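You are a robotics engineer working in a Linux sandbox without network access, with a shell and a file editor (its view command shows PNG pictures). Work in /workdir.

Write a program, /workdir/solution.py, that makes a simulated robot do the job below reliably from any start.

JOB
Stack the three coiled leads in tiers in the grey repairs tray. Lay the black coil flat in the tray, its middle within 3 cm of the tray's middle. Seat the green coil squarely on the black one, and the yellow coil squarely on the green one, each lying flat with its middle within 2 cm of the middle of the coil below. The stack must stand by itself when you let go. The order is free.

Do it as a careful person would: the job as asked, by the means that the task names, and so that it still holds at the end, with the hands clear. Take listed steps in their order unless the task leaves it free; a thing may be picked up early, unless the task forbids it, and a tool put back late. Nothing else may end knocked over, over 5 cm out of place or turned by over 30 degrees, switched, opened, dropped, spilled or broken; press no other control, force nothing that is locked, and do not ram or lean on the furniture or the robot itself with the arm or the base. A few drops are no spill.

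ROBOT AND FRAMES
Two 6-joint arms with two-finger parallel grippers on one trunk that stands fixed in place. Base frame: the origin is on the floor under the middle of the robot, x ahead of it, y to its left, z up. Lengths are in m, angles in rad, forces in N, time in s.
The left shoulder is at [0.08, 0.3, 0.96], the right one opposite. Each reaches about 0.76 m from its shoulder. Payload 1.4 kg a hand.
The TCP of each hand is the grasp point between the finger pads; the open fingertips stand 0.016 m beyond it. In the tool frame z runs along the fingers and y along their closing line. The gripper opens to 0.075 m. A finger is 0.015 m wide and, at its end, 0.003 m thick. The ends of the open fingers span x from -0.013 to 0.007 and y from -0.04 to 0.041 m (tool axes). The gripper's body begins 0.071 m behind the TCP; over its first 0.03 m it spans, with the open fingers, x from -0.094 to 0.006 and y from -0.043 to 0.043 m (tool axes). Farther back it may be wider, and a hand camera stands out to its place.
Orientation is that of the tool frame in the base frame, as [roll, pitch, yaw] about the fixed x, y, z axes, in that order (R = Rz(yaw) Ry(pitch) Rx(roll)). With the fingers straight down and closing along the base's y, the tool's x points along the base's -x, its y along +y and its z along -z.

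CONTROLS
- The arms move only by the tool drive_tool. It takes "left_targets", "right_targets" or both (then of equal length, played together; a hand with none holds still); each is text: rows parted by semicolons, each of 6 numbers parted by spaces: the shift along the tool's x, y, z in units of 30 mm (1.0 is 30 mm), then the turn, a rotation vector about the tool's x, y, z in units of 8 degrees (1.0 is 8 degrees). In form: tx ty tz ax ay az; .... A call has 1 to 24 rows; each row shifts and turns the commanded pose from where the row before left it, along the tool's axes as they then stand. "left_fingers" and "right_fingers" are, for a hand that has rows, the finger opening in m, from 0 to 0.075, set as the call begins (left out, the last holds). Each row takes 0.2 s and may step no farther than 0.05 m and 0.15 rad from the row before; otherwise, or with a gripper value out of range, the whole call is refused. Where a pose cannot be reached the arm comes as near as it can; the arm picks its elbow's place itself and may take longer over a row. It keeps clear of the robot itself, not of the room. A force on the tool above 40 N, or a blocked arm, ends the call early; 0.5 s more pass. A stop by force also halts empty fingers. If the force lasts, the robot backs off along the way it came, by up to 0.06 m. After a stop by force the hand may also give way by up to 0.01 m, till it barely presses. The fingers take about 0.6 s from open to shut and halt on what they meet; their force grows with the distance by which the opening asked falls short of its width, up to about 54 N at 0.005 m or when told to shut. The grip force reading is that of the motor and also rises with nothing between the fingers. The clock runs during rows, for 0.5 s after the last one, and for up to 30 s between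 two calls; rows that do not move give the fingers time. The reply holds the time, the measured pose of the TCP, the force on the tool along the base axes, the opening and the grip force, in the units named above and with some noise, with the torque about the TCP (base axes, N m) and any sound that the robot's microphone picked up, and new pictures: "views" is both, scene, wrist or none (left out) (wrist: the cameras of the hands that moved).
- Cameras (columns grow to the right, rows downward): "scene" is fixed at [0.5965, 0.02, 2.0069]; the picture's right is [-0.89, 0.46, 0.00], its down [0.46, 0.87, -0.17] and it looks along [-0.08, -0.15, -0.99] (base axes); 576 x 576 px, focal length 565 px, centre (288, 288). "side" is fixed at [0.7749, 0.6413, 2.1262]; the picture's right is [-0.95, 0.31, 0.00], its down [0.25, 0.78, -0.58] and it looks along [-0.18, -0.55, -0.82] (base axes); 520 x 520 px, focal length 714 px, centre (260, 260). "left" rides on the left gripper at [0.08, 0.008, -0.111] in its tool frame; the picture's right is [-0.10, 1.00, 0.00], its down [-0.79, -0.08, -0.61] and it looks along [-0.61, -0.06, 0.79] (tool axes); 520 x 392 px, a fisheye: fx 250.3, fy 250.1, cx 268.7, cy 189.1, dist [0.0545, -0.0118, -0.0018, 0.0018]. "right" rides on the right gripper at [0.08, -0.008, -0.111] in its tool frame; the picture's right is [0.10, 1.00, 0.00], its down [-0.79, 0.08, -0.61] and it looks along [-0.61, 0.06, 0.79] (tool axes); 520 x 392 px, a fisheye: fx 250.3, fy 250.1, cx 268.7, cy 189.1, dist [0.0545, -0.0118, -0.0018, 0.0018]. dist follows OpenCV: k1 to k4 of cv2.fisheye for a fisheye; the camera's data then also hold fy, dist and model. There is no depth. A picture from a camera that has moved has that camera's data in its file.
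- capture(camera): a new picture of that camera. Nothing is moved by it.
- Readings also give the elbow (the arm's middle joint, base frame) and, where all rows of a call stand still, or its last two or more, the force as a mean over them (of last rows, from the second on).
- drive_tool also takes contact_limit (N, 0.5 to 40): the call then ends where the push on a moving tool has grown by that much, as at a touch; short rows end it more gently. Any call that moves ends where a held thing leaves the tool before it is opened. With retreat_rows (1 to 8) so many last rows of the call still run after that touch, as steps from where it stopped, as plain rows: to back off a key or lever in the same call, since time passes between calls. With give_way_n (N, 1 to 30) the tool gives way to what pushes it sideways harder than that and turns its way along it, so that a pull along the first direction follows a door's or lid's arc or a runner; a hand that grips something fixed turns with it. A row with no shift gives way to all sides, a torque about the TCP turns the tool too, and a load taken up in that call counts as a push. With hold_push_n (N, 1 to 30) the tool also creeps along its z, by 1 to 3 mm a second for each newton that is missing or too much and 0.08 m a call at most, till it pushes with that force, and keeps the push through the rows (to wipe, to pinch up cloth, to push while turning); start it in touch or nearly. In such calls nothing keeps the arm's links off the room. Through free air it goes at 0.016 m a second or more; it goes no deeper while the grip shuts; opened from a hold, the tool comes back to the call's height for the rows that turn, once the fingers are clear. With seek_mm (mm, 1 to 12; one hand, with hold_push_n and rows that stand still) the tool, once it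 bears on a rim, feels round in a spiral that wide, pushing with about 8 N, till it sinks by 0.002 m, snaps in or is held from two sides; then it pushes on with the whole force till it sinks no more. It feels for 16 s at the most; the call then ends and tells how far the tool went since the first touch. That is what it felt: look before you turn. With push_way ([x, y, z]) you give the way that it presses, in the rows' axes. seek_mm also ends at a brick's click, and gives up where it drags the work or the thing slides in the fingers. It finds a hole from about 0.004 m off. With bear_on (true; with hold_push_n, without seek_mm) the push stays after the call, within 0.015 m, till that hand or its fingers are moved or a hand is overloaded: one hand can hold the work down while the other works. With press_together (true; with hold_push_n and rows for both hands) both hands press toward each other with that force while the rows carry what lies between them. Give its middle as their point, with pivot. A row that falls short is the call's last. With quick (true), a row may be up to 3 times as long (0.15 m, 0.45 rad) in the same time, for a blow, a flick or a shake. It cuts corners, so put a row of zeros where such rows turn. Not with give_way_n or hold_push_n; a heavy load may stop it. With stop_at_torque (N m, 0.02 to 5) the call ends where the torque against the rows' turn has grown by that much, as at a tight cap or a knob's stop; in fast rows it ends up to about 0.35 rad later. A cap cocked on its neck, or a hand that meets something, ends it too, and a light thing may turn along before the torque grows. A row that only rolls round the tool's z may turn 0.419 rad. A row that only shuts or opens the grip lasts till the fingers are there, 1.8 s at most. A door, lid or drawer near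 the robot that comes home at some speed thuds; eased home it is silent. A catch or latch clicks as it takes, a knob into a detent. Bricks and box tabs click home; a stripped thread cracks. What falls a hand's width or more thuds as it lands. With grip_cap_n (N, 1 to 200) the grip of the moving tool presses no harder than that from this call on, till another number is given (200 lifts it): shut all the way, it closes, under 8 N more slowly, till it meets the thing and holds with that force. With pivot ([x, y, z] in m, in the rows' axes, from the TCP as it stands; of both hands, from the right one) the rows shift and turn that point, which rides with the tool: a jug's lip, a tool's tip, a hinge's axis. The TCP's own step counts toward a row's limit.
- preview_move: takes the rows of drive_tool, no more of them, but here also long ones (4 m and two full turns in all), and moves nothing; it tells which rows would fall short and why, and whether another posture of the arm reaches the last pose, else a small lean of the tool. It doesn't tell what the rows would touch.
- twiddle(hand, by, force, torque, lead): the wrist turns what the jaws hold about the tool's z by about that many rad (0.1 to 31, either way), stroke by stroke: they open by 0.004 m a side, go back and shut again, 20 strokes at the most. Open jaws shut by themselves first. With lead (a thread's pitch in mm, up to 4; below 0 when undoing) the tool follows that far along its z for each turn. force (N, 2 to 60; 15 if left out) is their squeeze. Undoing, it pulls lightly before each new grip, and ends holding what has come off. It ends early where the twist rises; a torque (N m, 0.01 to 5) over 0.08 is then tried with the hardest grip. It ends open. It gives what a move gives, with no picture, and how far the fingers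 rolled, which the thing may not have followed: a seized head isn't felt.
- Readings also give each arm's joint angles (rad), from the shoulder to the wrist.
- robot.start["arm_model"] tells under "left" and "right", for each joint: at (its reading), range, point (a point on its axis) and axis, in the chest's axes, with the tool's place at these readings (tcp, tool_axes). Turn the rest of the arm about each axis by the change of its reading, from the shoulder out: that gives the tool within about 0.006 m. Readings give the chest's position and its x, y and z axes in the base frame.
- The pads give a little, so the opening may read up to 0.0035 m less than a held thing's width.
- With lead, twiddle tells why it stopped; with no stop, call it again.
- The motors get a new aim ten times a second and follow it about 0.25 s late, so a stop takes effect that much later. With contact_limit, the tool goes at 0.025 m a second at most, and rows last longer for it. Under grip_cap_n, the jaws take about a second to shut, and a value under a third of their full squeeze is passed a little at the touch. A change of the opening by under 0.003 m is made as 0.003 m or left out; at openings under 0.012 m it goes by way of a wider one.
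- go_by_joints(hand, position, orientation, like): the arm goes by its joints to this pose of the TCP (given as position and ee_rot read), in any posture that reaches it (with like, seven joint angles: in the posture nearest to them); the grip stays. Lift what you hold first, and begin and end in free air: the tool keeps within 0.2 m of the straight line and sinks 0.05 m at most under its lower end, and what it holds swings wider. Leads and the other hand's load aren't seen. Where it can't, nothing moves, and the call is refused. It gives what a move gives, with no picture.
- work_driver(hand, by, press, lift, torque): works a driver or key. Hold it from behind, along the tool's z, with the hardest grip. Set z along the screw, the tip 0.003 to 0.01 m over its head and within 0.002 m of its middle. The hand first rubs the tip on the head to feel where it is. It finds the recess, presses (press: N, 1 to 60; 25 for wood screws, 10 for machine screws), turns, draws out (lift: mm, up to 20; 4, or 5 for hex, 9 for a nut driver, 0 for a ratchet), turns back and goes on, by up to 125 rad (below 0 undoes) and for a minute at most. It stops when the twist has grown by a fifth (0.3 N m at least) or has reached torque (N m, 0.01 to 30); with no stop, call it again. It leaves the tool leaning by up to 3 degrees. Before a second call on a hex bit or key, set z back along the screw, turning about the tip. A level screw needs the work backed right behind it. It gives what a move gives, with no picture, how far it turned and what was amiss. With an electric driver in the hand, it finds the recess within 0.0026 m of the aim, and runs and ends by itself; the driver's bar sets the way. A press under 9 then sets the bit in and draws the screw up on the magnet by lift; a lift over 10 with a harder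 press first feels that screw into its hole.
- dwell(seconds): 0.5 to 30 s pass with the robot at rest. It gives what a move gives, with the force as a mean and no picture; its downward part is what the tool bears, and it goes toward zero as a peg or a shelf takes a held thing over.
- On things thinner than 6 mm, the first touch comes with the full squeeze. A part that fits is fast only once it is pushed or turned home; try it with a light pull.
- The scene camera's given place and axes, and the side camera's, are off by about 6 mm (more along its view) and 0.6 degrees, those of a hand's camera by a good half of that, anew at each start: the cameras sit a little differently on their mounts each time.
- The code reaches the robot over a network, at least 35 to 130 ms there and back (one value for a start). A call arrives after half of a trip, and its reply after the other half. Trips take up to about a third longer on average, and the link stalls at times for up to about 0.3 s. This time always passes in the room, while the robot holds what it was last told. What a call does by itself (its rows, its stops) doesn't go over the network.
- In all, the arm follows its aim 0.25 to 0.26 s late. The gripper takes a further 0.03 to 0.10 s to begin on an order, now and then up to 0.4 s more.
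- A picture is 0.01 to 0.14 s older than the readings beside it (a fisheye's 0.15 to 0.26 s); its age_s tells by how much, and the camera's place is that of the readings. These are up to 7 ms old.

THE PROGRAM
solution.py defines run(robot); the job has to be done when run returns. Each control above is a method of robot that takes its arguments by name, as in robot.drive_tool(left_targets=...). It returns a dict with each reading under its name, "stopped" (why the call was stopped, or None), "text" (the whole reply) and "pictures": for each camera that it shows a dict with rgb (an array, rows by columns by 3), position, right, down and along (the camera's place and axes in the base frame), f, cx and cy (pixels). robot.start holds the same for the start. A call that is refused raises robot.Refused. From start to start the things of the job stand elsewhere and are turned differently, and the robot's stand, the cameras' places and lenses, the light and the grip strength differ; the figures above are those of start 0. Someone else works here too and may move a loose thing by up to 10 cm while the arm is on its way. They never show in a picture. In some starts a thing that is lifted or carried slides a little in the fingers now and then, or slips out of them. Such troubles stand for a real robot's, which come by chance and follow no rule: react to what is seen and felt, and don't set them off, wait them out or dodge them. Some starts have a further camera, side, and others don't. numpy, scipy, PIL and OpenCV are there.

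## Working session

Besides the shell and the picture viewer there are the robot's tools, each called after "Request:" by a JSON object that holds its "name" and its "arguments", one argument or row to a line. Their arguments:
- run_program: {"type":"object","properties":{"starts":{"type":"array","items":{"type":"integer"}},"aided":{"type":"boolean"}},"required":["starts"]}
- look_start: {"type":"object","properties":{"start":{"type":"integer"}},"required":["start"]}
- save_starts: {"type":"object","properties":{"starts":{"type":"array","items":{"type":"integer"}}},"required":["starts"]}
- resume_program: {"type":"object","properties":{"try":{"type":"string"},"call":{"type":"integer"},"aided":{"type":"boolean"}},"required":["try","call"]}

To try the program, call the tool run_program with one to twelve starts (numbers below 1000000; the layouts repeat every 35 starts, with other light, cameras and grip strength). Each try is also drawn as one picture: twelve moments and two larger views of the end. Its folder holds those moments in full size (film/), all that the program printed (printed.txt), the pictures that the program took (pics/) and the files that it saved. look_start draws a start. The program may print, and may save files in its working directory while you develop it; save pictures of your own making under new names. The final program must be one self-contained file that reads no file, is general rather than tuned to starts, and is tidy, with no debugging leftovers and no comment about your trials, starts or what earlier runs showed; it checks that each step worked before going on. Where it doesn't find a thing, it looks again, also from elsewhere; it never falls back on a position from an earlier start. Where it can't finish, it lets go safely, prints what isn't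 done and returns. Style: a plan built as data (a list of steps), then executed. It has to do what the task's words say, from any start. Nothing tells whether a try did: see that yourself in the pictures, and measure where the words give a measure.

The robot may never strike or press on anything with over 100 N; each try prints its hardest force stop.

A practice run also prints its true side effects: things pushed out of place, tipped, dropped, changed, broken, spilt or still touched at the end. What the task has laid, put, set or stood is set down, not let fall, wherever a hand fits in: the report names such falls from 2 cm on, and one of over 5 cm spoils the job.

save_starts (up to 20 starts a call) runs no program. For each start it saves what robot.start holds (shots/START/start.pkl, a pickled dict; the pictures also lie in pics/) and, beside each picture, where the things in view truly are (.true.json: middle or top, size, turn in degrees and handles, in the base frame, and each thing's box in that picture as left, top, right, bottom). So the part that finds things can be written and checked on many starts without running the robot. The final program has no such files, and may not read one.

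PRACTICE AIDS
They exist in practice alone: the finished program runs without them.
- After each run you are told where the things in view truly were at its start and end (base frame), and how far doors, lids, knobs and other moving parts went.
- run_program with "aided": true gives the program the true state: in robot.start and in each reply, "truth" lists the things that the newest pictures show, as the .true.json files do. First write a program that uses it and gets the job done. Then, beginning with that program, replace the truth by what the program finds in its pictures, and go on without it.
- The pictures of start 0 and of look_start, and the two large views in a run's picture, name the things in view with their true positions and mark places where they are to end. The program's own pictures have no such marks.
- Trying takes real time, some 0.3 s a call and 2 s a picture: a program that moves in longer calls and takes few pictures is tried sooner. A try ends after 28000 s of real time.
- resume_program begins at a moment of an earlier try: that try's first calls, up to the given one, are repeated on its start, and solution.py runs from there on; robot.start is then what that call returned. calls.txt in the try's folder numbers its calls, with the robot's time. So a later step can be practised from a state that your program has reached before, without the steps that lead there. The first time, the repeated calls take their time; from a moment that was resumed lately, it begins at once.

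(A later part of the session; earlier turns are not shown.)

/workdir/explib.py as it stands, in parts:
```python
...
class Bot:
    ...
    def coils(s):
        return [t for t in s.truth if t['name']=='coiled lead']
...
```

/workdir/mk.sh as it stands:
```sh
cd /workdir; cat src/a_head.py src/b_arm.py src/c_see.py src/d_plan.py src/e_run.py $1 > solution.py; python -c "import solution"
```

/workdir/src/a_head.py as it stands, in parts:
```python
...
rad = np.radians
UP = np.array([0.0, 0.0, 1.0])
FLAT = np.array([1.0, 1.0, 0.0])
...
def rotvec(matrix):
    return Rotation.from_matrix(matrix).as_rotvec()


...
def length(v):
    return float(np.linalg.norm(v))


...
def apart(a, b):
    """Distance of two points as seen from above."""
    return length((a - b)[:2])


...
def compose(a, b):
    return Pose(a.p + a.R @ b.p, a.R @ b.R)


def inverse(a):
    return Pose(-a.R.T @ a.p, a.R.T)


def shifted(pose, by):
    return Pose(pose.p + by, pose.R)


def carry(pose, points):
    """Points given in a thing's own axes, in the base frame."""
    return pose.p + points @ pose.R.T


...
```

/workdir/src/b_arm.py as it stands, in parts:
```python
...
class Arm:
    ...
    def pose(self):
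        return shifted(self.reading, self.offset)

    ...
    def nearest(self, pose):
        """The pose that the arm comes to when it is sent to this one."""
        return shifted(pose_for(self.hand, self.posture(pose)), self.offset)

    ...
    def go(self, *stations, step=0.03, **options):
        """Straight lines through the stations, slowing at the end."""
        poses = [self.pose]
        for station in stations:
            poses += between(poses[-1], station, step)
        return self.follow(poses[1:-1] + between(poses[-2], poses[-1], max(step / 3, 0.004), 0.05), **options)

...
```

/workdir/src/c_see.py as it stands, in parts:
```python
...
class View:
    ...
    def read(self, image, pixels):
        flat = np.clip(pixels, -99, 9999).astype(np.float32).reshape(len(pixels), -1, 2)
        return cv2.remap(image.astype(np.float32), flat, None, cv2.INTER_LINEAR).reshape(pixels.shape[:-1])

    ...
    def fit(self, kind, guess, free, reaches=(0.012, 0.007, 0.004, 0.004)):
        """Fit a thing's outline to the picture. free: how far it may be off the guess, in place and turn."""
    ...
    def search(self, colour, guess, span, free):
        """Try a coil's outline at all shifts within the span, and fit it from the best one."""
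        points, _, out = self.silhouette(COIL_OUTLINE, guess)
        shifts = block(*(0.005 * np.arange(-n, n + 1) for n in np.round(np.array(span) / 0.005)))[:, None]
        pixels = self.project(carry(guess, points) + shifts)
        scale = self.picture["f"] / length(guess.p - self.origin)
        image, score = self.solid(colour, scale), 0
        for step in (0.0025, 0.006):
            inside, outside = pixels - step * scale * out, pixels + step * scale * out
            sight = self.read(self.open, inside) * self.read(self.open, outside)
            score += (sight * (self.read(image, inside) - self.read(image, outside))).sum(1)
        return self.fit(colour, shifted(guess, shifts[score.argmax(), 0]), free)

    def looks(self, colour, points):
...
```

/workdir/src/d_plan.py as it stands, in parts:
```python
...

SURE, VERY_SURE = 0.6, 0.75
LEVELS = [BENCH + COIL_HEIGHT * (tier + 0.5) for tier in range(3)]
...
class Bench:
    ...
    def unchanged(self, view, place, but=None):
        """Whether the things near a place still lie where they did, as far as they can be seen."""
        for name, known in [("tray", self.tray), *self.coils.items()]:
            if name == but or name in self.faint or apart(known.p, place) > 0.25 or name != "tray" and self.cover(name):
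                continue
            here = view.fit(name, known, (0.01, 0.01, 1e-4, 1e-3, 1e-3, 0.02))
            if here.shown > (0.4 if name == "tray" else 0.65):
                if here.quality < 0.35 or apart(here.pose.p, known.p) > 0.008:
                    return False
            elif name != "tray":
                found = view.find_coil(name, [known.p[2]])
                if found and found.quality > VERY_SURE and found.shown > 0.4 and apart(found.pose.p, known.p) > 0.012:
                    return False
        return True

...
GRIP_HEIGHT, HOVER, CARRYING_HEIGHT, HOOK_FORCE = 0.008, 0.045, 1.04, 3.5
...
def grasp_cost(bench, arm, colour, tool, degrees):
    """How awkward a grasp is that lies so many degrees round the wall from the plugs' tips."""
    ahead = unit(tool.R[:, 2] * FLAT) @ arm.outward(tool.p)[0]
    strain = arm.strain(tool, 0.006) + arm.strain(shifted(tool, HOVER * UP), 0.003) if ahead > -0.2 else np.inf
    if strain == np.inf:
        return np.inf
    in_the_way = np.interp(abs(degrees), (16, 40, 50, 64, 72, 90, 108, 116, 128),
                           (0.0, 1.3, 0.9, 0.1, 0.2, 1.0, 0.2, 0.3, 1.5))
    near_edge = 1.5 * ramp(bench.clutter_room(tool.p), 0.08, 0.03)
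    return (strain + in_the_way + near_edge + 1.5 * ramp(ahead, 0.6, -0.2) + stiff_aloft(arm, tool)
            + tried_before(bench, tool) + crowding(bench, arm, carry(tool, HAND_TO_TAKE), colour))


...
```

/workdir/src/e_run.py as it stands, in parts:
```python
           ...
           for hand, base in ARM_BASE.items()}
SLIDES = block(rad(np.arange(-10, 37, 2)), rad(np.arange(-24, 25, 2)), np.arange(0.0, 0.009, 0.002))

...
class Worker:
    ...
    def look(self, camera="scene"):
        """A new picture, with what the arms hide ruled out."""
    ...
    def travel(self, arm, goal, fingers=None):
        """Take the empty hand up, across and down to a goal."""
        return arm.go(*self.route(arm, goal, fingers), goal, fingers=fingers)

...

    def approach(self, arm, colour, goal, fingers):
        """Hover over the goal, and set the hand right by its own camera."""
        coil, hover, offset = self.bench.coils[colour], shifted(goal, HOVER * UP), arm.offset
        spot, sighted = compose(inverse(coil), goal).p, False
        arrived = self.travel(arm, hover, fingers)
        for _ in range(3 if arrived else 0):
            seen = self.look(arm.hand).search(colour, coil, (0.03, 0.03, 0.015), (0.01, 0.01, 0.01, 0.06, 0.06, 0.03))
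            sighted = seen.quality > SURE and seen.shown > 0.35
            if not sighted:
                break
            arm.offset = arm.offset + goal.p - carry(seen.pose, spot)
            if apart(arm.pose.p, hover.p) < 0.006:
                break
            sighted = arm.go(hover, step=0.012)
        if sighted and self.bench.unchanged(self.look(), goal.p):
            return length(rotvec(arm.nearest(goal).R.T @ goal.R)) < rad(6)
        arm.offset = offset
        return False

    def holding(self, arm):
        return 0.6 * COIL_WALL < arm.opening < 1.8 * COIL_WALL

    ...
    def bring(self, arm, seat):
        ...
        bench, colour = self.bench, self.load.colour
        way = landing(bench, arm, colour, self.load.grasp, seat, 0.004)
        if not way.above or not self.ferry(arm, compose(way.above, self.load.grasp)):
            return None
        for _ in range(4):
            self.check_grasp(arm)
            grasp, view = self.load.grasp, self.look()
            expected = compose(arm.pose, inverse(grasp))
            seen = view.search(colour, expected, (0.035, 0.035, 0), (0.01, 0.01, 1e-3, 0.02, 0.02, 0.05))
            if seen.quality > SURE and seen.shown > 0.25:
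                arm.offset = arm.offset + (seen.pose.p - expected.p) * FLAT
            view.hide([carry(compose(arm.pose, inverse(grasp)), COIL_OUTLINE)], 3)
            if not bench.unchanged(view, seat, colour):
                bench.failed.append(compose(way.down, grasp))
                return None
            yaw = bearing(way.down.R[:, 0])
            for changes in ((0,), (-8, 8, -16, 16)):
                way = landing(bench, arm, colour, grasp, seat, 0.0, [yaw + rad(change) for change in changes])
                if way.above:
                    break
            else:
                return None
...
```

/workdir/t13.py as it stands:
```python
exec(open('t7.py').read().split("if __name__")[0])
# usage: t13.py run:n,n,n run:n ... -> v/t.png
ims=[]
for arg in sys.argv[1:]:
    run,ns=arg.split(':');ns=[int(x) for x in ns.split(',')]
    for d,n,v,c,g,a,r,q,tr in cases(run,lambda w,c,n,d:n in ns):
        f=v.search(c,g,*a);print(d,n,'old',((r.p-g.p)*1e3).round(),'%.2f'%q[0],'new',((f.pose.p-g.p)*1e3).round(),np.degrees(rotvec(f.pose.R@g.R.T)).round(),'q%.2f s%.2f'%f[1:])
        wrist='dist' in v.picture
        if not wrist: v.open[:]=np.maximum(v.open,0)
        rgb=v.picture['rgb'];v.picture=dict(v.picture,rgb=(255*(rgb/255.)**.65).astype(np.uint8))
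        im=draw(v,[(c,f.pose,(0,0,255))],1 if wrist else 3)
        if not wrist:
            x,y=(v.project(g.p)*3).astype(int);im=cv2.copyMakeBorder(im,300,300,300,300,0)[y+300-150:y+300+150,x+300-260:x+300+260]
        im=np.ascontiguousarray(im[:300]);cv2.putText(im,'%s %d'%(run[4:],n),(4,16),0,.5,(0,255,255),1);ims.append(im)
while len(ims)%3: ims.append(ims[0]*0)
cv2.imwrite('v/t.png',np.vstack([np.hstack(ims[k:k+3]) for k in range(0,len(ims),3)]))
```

```bash
cd /workdir; grep -v '^$' runs/019_start16/printed.txt | cut -c1-220 | sed -n 1,32p; grep -v '^$' runs/019_start32/printed.txt | cut -c1-220 | sed -n 1,16p; python t13.py 019_start16:7,9,14,16,21,23 019_start32:7,9
```

```text
SURVEY call 5 t8 tray [483 -110] T[494 -100 925] tilt 0 | black [454 218 915] t0 T[460 230 915] tilt 0 | green [436 -347 915] t0 T[447 -337 915] tilt 0 | yellow [737 -422 915] t0 T[747 -409 915] tilt 0
 TAKE left black angle 61 pitch 42 reach 0.382
    see@7 wrist black d [13 6 -2] [ 0.  5. -0.] q0.97 s1.00 
     go [505 252 968] err [-2 0 -3] F [-4.8, -1.9, -1.1] w 0.042 
    see@9 wrist black d [1 -2 4] [-1.  4. -0.] q0.99 s0.93 
     go [505 252 923] err [1 0 17] F [1.6, 3.6, 9.1] w 0.042 
   take -> False w 0.042 err [3 1 17] read z 933 F [1.6, 3.6, 9.1]
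SURVEY call 13 t22 tray [483 -110] T[494 -100 925] tilt 0 | black [455 218 915] t0 T[462 231 915] tilt 0 | green [436 -347 915] t0 T[447 -337 915] tilt 0 | yellow [737 -422 915] t0 T[747 -409 915] tilt 0
 TAKE left black angle 61 pitch 42 reach 0.398
    see@15 wrist black d [-1 1 4] [-1.  5. -0.] q0.97 s1.00 
     go [506 253 923] err [1 -2 16] F [2.0, 3.9, 9.0] w 0.0422 
   take -> False w 0.0422 err [3 -1 16] read z 932 F [2.0, 3.9, 9.0]
SURVEY call 19 t35 tray [483 -110] T[494 -100 925] tilt 0 | black [458 219 915] t0 T[464 231 915] tilt 0 | green [436 -347 915] t0 T[447 -337 915] tilt 0 | yellow [737 -422 915] t0 T[747 -409 915] tilt 0
 TAKE left black angle 76 pitch 26 reach 0.400
    see@21 wrist black d [-3 4 5] [ 1.  4. -0.] q0.97 s0.92 
     go [499 266 923] err [1 0 0] F [-0.9, -0.1, 1.3] w 0.0422 
    marks 744
   take -> True w 0.021 err [0 0 -1] read z 918 F [-4.4, -0.5, 0.3]
 LAY left black tray
    hold@27 match 0.89/0.89 slide [0 0 0] tilt 1 true 0 -1 w 0.021
    hold@29 match 0.78/0.78 slide [ 0 -2  2] tilt 18 true 22 7 w 0.0189
    see@30 scene black d [5 -4 0] [ 0. -1.  5.] q0.82 s0.73 [486 -110 1034]T[495 -106 1041] tilt 22
     go [507 -52 1008] err [-1 1 2] F [-1.6, 1.3, -3.8] w 0.0189 
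    hold@32 match 0.80/0.81 slide [ 0 -2  2] tilt 14 true 18 6 w 0.0189
    see@33 scene black d [1 -2 0] [ 0. -1.  5.] q0.85 s0.72 [480 -107 1005]T[488 -103 1011] tilt 18
     go [510 -55 944] err [-1 2 0] F [-0.6, 2.0, -2.3] w 0.0189 
     go [510 -55 929] err [-3 3 5] F [-2.3, 1.9, 0.8] w 0.0189 
   release [482 -109 925] tilt 6 reach 0.562 offset [-6 -14 4] high 2
     go [512 -55 976] err [4 -1 11] F [3.3, -2.5, 1.0] w 0.0349 
   lay -> True
SURVEY call 40 t68 tray [483 -110] T[494 -100 925] tilt 0 | green [436 -347 915] t0 T[447 -337 915] tilt 0 | yellow [737 -422 915] t0 T[747 -409 915] tilt 0 | black [484 -114 919] t0 T[492 -103 919] tilt 0
 TAKE right green angle 135 pitch 26 reach 0.359
SURVEY call 5 t8 tray [524 -49] T[533 -50 925] tilt 0 | black [560 299 915] t0 T[570 295 915] tilt 0 | green [491 -306 915] t0 T[501 -308 915] tilt 0 | yellow [740 -210 915] t0 T[748 -212 915] tilt 0
 TAKE left black angle 104 pitch 42 reach 0.480
    see@7 wrist black d [24 -10 7] [ 0. -3. -0.] q0.98 s0.93 
     go [509 263 968] err [1 1 1] F [-6.5, -0.5, -2.3] w 0.042 
    see@9 wrist black d [1 -1 1] [-0. -3. -0.] q0.97 s0.98 
     go [509 263 923] err [6 -1 9] F [0.4, 0.8, 3.9] w 0.042 
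   take -> False w 0.042 err [4 -2 9] read z 935 F [0.4, 0.8, 3.9]
SURVEY call 13 t22 tray [524 -49] T[533 -50 925] tilt 0 | black [560 299 915] t0 T[570 295 915] tilt 0 | green [491 -306 915] t0 T[501 -308 915] tilt 0 | yellow [740 -210 915] t0 T[748 -212 915] tilt 0
 TAKE left black angle 29 pitch 35 reach 0.504
    see@15 wrist black d [-10 11 -3] [-1. -3. -0.] q0.99 s0.93 
     go [516 336 968] err [1 0 1] F [5.9, -0.3, 2.7] w 0.042 
    see@17 wrist black d [1 3 2] [ 0. -3.  0.] q0.99 s0.92 
     go [516 336 923] err [1 -1 1] F [0.6, -1.1, 1.2] w 0.042 
    marks 778
   take -> True w 0.0148 err [0 -1 1] read z 922 F [-3.2, -0.4, 0.7]
 LAY left black tray
runs/019_start16 7 old [13.  6. -2.] 0.97 new [13.  6. -2.] [ 0.  5. -0.] q0.97 s1.00
runs/019_start16 9 old [ 1. -2.  4.] 0.99 new [ 1. -2.  4.] [-1.  4. -0.] q0.99 s0.93
runs/019_start16 21 old [-3.  4.  5.] 0.97 new [-3.  4.  5.] [ 1.  4. -0.] q0.97 s0.92
runs/019_start32 7 old [ 24. -10.   7.] 0.98 new [ 24. -10.   7.] [ 0. -3. -0.] q0.98 s0.93
runs/019_start32 9 old [ 1. -1.  1.] 0.97 new [ 1. -1.  1.] [-0. -3. -0.] q0.97 s0.98
```

```bash
cd /workdir; ls runs/019_start16/ runs/019_start16/film | head -40; cat runs/019_start16/calls.txt | head -24 | cut -c1-150
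```

```text
runs/019_start16/:
calls.txt
film
film.png
log.pkl
pics
printed.txt
solution.py

runs/019_start16/film:
00_0s.png
01_14s.png
02_29s.png
03_35s.png
04_52s.png
05_67s.png
06_81s.png
07_89s.png
08_106s.png
09_120s.png
10_140s.png
11_150s.png
1 3.4 s drive_tool
2 4.2 s go_by_joints
3 7.6 s drive_tool
4 8.4 s go_by_joints
5 8.5 s capture
6 14.2 s drive_tool
7 14.2 s capture
8 15.9 s drive_tool
9 16.0 s capture
10 16.1 s capture
11 18.2 s drive_tool
12 22.2 s drive_tool
13 22.3 s capture
14 28.8 s drive_tool
15 28.8 s capture
16 28.9 s capture
17 31.2 s drive_tool
18 35.2 s drive_tool
19 35.2 s capture
20 40.9 s drive_tool
21 41.0 s capture
22 41.1 s capture
23 43.1 s drive_tool
24 44.9 s drive_tool
```

View /workdir/v/t.png

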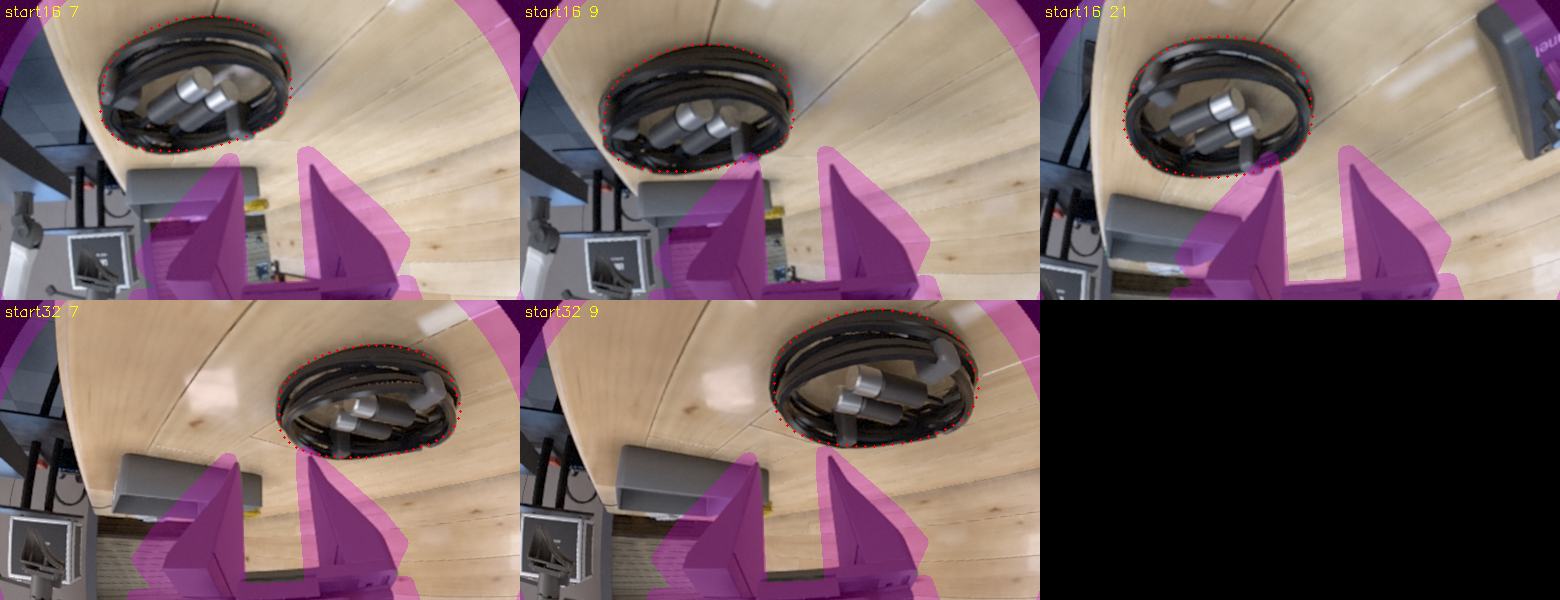

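```bash
cd /workdir; python - <<'E'
import glob,re,collections
T=collections.defaultdict(list)
for f in sorted(glob.glob('runs/01[3-9]*/printed.txt')):
    L=[l for l in open(f) if l.strip()];cur=None
    for l in L:
        w=l.split()
        if w[0]=='TAKE': cur=[abs((int(w[4])-90+180)%360-180),int(w[6]),w[2],None]
        elif w[0]=='go' and cur: cur[3]=l
        elif w[0]=='take' and cur:
            m=re.search(r'err \[(.*?)\]',l);e=[int(x) for x in m[1].split()]
            if e[2]<35: T[cur[0]//16*16].append((w[2]=='True',e[2],cur[1],f[5:16]))
            cur=None
for k in sorted(T): print(k,len(T[k]),'fails',[x[1:] for x in T[k] if not x[0]],'high',[x[1] for x in T[k] if x[0] and x[1]>4])
E
python - <<'E'
import re
p='/workdir/src/c_see.py';s=open(p).read()
s=s.replace('''        """Try a coil's outline at all shifts within the span, and fit it from the best one."""''','''        """Try a coil's outline at all shifts within the span, and fit it from the few best ones."""''')
s=s.replace('''        return self.fit(colour, shifted(guess, shifts[score.argmax(), 0]), free)
''','''        fits = []
        for _ in range(3):
            shift = shifts[score.argmax(), 0]
            fits.append(self.fit(colour, shifted(guess, shift), free))
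            score[np.linalg.norm(shifts[:, 0] - shift, axis=1) < 0.014] = -np.inf
        return max(fits, key=lambda seen: seen.quality * seen.shown ** 0.3)
''')
open(p,'w').write(s)
p='/workdir/src/e_run.py';s=open(p).read()
a=s.index('    def approach(');b=s.index('    def holding(')
s=s[:a]+'''    def approach(self, arm, colour, goal, fingers):
        """Hover over the goal, and set the hand right by its own camera. False if the coil is not where it was."""
        coil, hover = self.bench.coils[colour], shifted(goal, HOVER * UP)
        spot = compose(inverse(coil), goal).p
        arrived = self.travel(arm, hover, fingers)
        for _ in range(4 if arrived else 0):
            seen = self.look(arm.hand).search(colour, coil, (0.03, 0.03, 0.015), (0.01, 0.01, 0.01, 0.06, 0.06, 0.03))
            arm.offset = arm.offset + goal.p - carry(seen.pose, spot)
            if seen.quality < SURE or seen.shown < 0.35 or length(arm.offset * FLAT) > GREATEST_OFFSET:
                break
            if apart(arm.pose.p, hover.p) < 0.006:
                if not self.bench.unchanged(self.look(), goal.p):
                    break
                return length(rotvec(arm.nearest(goal).R.T @ goal.R)) < rad(6)
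            if not arm.go(hover, step=0.012):
                break
        arm.offset = np.zeros(3)
        return False

'''+s[b:]
s=s.replace('''SLIDES = block''','''GREATEST_OFFSET = 0.045
SLIDES = block''')
s=s.replace('''(0.035, 0.035, 0), (0.01, 0.01, 1e-3, 0.02, 0.02, 0.05))
            if seen.quality > SURE and seen.shown > 0.25:
                arm.offset = arm.offset + (seen.pose.p - expected.p) * FLAT
''','''(0.05, 0.05, 0), (0.01, 0.01, 1e-3, 0.02, 0.02, 0.05))
            if seen.quality > SURE and seen.shown > 0.25:
                arm.offset = arm.offset + (seen.pose.p - expected.p) * FLAT
''')
s=s.replace('''            if not bench.unchanged(view, seat, colour):
''','''            if seen.quality < UNSURE and seen.shown > 0.5 or not bench.unchanged(view, seat, colour):
''')
open(p,'w').write(s)
p='/workdir/src/d_plan.py';s=open(p).read()
s=s.replace("SURE, VERY_SURE = 0.6, 0.75","UNSURE, SURE, VERY_SURE = 0.35, 0.6, 0.75").replace("here.quality < 0.35 or","here.quality < UNSURE or")
open(p,'w').write(s)
E
sh mk.sh dbg.py
```

```text
0 49 fails [(16, 35, '017_start6/'), (9, 42, '019_start32')] high []
16 7 fails [(15, 42, '017_start16'), (16, 42, '018_start16'), (17, 42, '019_start16'), (16, 42, '019_start16')] high []
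32 3 fails [] high []
48 53 fails [(25, 47, '017_start10')] high [6, 7, 5, 6]
64 12 fails [] high [5]
80 1 fails [] high []
96 8 fails [(25, 47, '019_start26')] high []
112 35 fails [(15, 42, '017_start6/')] high [7, 5, 6, 5]
128 6 fails [] high [5, 5]
```

```bash
cd /workdir; python - <<'E'
p='/workdir/src/d_plan.py';s=open(p).read()
s=s.replace('''(16, 40, 50, 64, 72, 90, 108, 116, 128),
                           (0.0, 1.3, 0.9, 0.1, 0.2, 1.0, 0.2, 0.3, 1.5))''','''(16, 32, 50, 64, 72, 90, 108, 116, 128),
                           (0.0, 1.8, 0.9, 0.1, 0.2, 1.0, 0.2, 0.3, 1.5))''')
open(p,'w').write(s)
E
sh mk.sh dbg.py; python t6.py 'range(35)' | cut -c1-200
```

```text
 0 y0.70 L p47 t0/4 c5.1 | R p35 t0/0 c1.8 | drawr g52 roll-55 120mm gap39 low20, R p47 t0/0 c1.8 2s
 1 y0.69 L p47 t0/2 c1.4 | R p42 t0/0 c1.8 | drawr g49 roll-55 120mm gap18 low20, R p47 t0/0 c1.8 2s
 2 y0.60 R p35 t0/0 c3.9 | R p26 t0/0 c4.1 | R p47 t0/0 c7.1 2s
 3 y0.73 L p42 t0/0 c0.6 | R p47 t0/0 c1.8 | drawr g55 roll75 120mm gap43 low21, R p47 t0/0 c2.3 1s
 4 y0.72 L p47 t0/0 c2.3 | R p47 t2/6 c6.9 | drawr g58 roll55 120mm gap68 low20, R p47 t6/8 c6.0 3s
 5 y0.72 L p42 t0/4 c0.9 | R p42 t0/0 c1.6 | drawr g58 roll55 120mm gap20 low20, R p47 t0/0 c2.0 1s
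 6 y0.67 L p42 t0/0 c1.3 | R p35 t0/0 c1.7 | drawr g52 roll0 119mm gap77 low16, R p42 t0/0 c1.6 2s
 7 y0.68 L p42 t0/0 c0.4 | R p35 t0/0 c1.6 | drawr g52 roll0 120mm gap118 low16, R p47 t0/0 c1.8 1s
 8 y0.73 viaL p47 t0/0 c3.6, R p47 t0/2 c1.1 | R p47 t0/4 c3.1 | drawr g61 roll-55 120mm gap20 low13, R p47 t0/4 c3.8 2s
 9 y0.71 L p47 t0/6 c2.0 | R p42 t0/0 c1.7 | drawr g55 roll55 120mm gap97 low20, R p47 t0/0 c2.1 1s
10 y0.70 L p26 t0/0 c0.2 | L p47 t0/0 c3.3 | drawr g52 roll-55 120mm gap18 low20, R p47 t0/0 c2.4 1s
11 y0.72 L p42 t0/2 c1.3 | R p26 t0/0 c2.3 | drawr g58 roll-55 120mm gap17 low20, R p47 t0/0 c2.8 1s
12 y0.71 L p35 t0/6 c2.8 | R p42 t0/0 c1.9 | drawr g55 roll55 120mm gap20 low20, R p47 t0/0 c1.8 1s
13 y0.73 viaL p35 t0/0 c4.8, R p42 t0/0 c3.7 | R p26 t0/0 c3.9 | drawr g55 roll-75 120mm gap29 low21, R p47 t0/0 c3.5 2s
14 y0.62 L p42 t0/2 c4.4 | R p35 t0/0 c1.7 | R p47 t0/0 c2.2 0s
15 y0.61 L p35 t0/8 c3.6 | R p47 t0/0 c5.0 | R p47 t0/0 c1.8 0s
16 y0.67 L p35 t0/6 c2.9 | R p35 t0/0 c1.7 | drawr g49 roll0 118mm gap86 low20, R p42 t0/0 c1.7 1s
17 y0.74 viaL p35 t0/0 c11.2, L p42 t16/22 c9.9 | R p47 t16/20 c8.6 | drawr g61 roll75 120mm gap52 low21, drawr g46 roll0 90mm gap140 low20, R p47 t16/18 c8.4 9s
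18 y0.75 L p47 t0/6 c1.7 | viaR p47 t0/0 c7.8, L p47 t2/6 c3.8 | drawr g64 roll75 120mm gap82 low20, drawr g46 roll0 102mm gap174 low20, viaR p42 t0/0 c5.3, L p47 t4/6 c3.8 7s
19 y0.73 L p47 t0/8 c1.9 | R p47 t0/0 c2.3 | drawr g61 roll-55 120mm gap34 low13, R p47 t0/0 c4.2 1s
20 y0.70 L p47 t0/6 c1.8 | R p42 t0/0 c1.8 | drawr g52 roll-55 120mm gap31 low20, R p47 t0/0 c2.0 1s
21 y0.69 L p42 t0/0 c0.5 | R p47 t0/0 c5.1 | drawr g43 roll95 120mm gap58 low22, R p47 t0/0 c2.0 1s
22 y0.71 L p35 t0/0 c0.1 | R p47 t0/4 c3.4 | drawr g55 roll55 120mm gap80 low20, R p47 t2/6 c3.3 1s
23 y0.70 L p35 t0/0 c1.2 | viaR p35 t0/0 c3.0, L p42 t0/0 c2.0 | drawr g52 roll55 120mm gap78 low20, viaR p47 t0/0 c3.9, L p47 t0/0 c2.3 5s
24 y0.69 L p47 t0/0 c1.7 | R p47 t10/14 c7.5 | drawr g52 roll55 120mm gap77 low20, R p47 t12/14 c7.3 3s
25 y0.62 L p47 t0/6 c2.4 | R p42 t0/0 c2.3 | R p47 t0/0 c2.5 1s
26 y0.64 R p35 t0/0 c2.4 | R p26 t0/0 c2.5 | drawr g46 roll0 94mm gap20 low20, R p47 t0/0 c1.9 1s
27 y0.73 L p47 t0/2 c1.3 | R p47 t0/4 c2.8 | drawr g61 roll55 120mm gap64 low13, drawr g43 roll0 82mm gap148 low20, R p47 t2/4 c3.2 2s
28 y0.62 L p42 t0/0 c0.4 | L p42 t0/0 c6.2 | R p47 t10/14 c8.6 2s
29 y0.58 L p42 t0/0 c0.6 | R p47 t0/0 c5.0 | R p42 t0/0 c2.3 3s
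30 y0.72 L p47 t0/4 c3.9 | R p26 t0/0 c1.9 | drawr g58 roll-55 120mm gap33 low20, R p47 t0/0 c3.3 1s
31 y0.72 L p42 t0/0 c1.8 | R p47 t0/0 c2.3 | drawr g58 roll55 120mm gap49 low20, R p47 t0/0 c2.7 1s
32 y0.67 L p42 t0/2 c4.2 | R p35 t0/0 c2.1 | drawr g49 roll0 120mm gap22 low20, R p42 t0/0 c1.9 1s
33 y0.69 L p47 t0/0 c0.7 | R p47 t0/0 c3.9 | drawr g52 roll30 120mm gap97 low17, R p47 t0/0 c2.4 1s
34 y0.73 L p42 t0/0 c0.6 | R p35 t0/0 c2.3 | drawr g61 roll-55 120mm gap19 low13, drawr g43 roll0 77mm gap44 low20, R p42 t0/0 c1.7 2s
```

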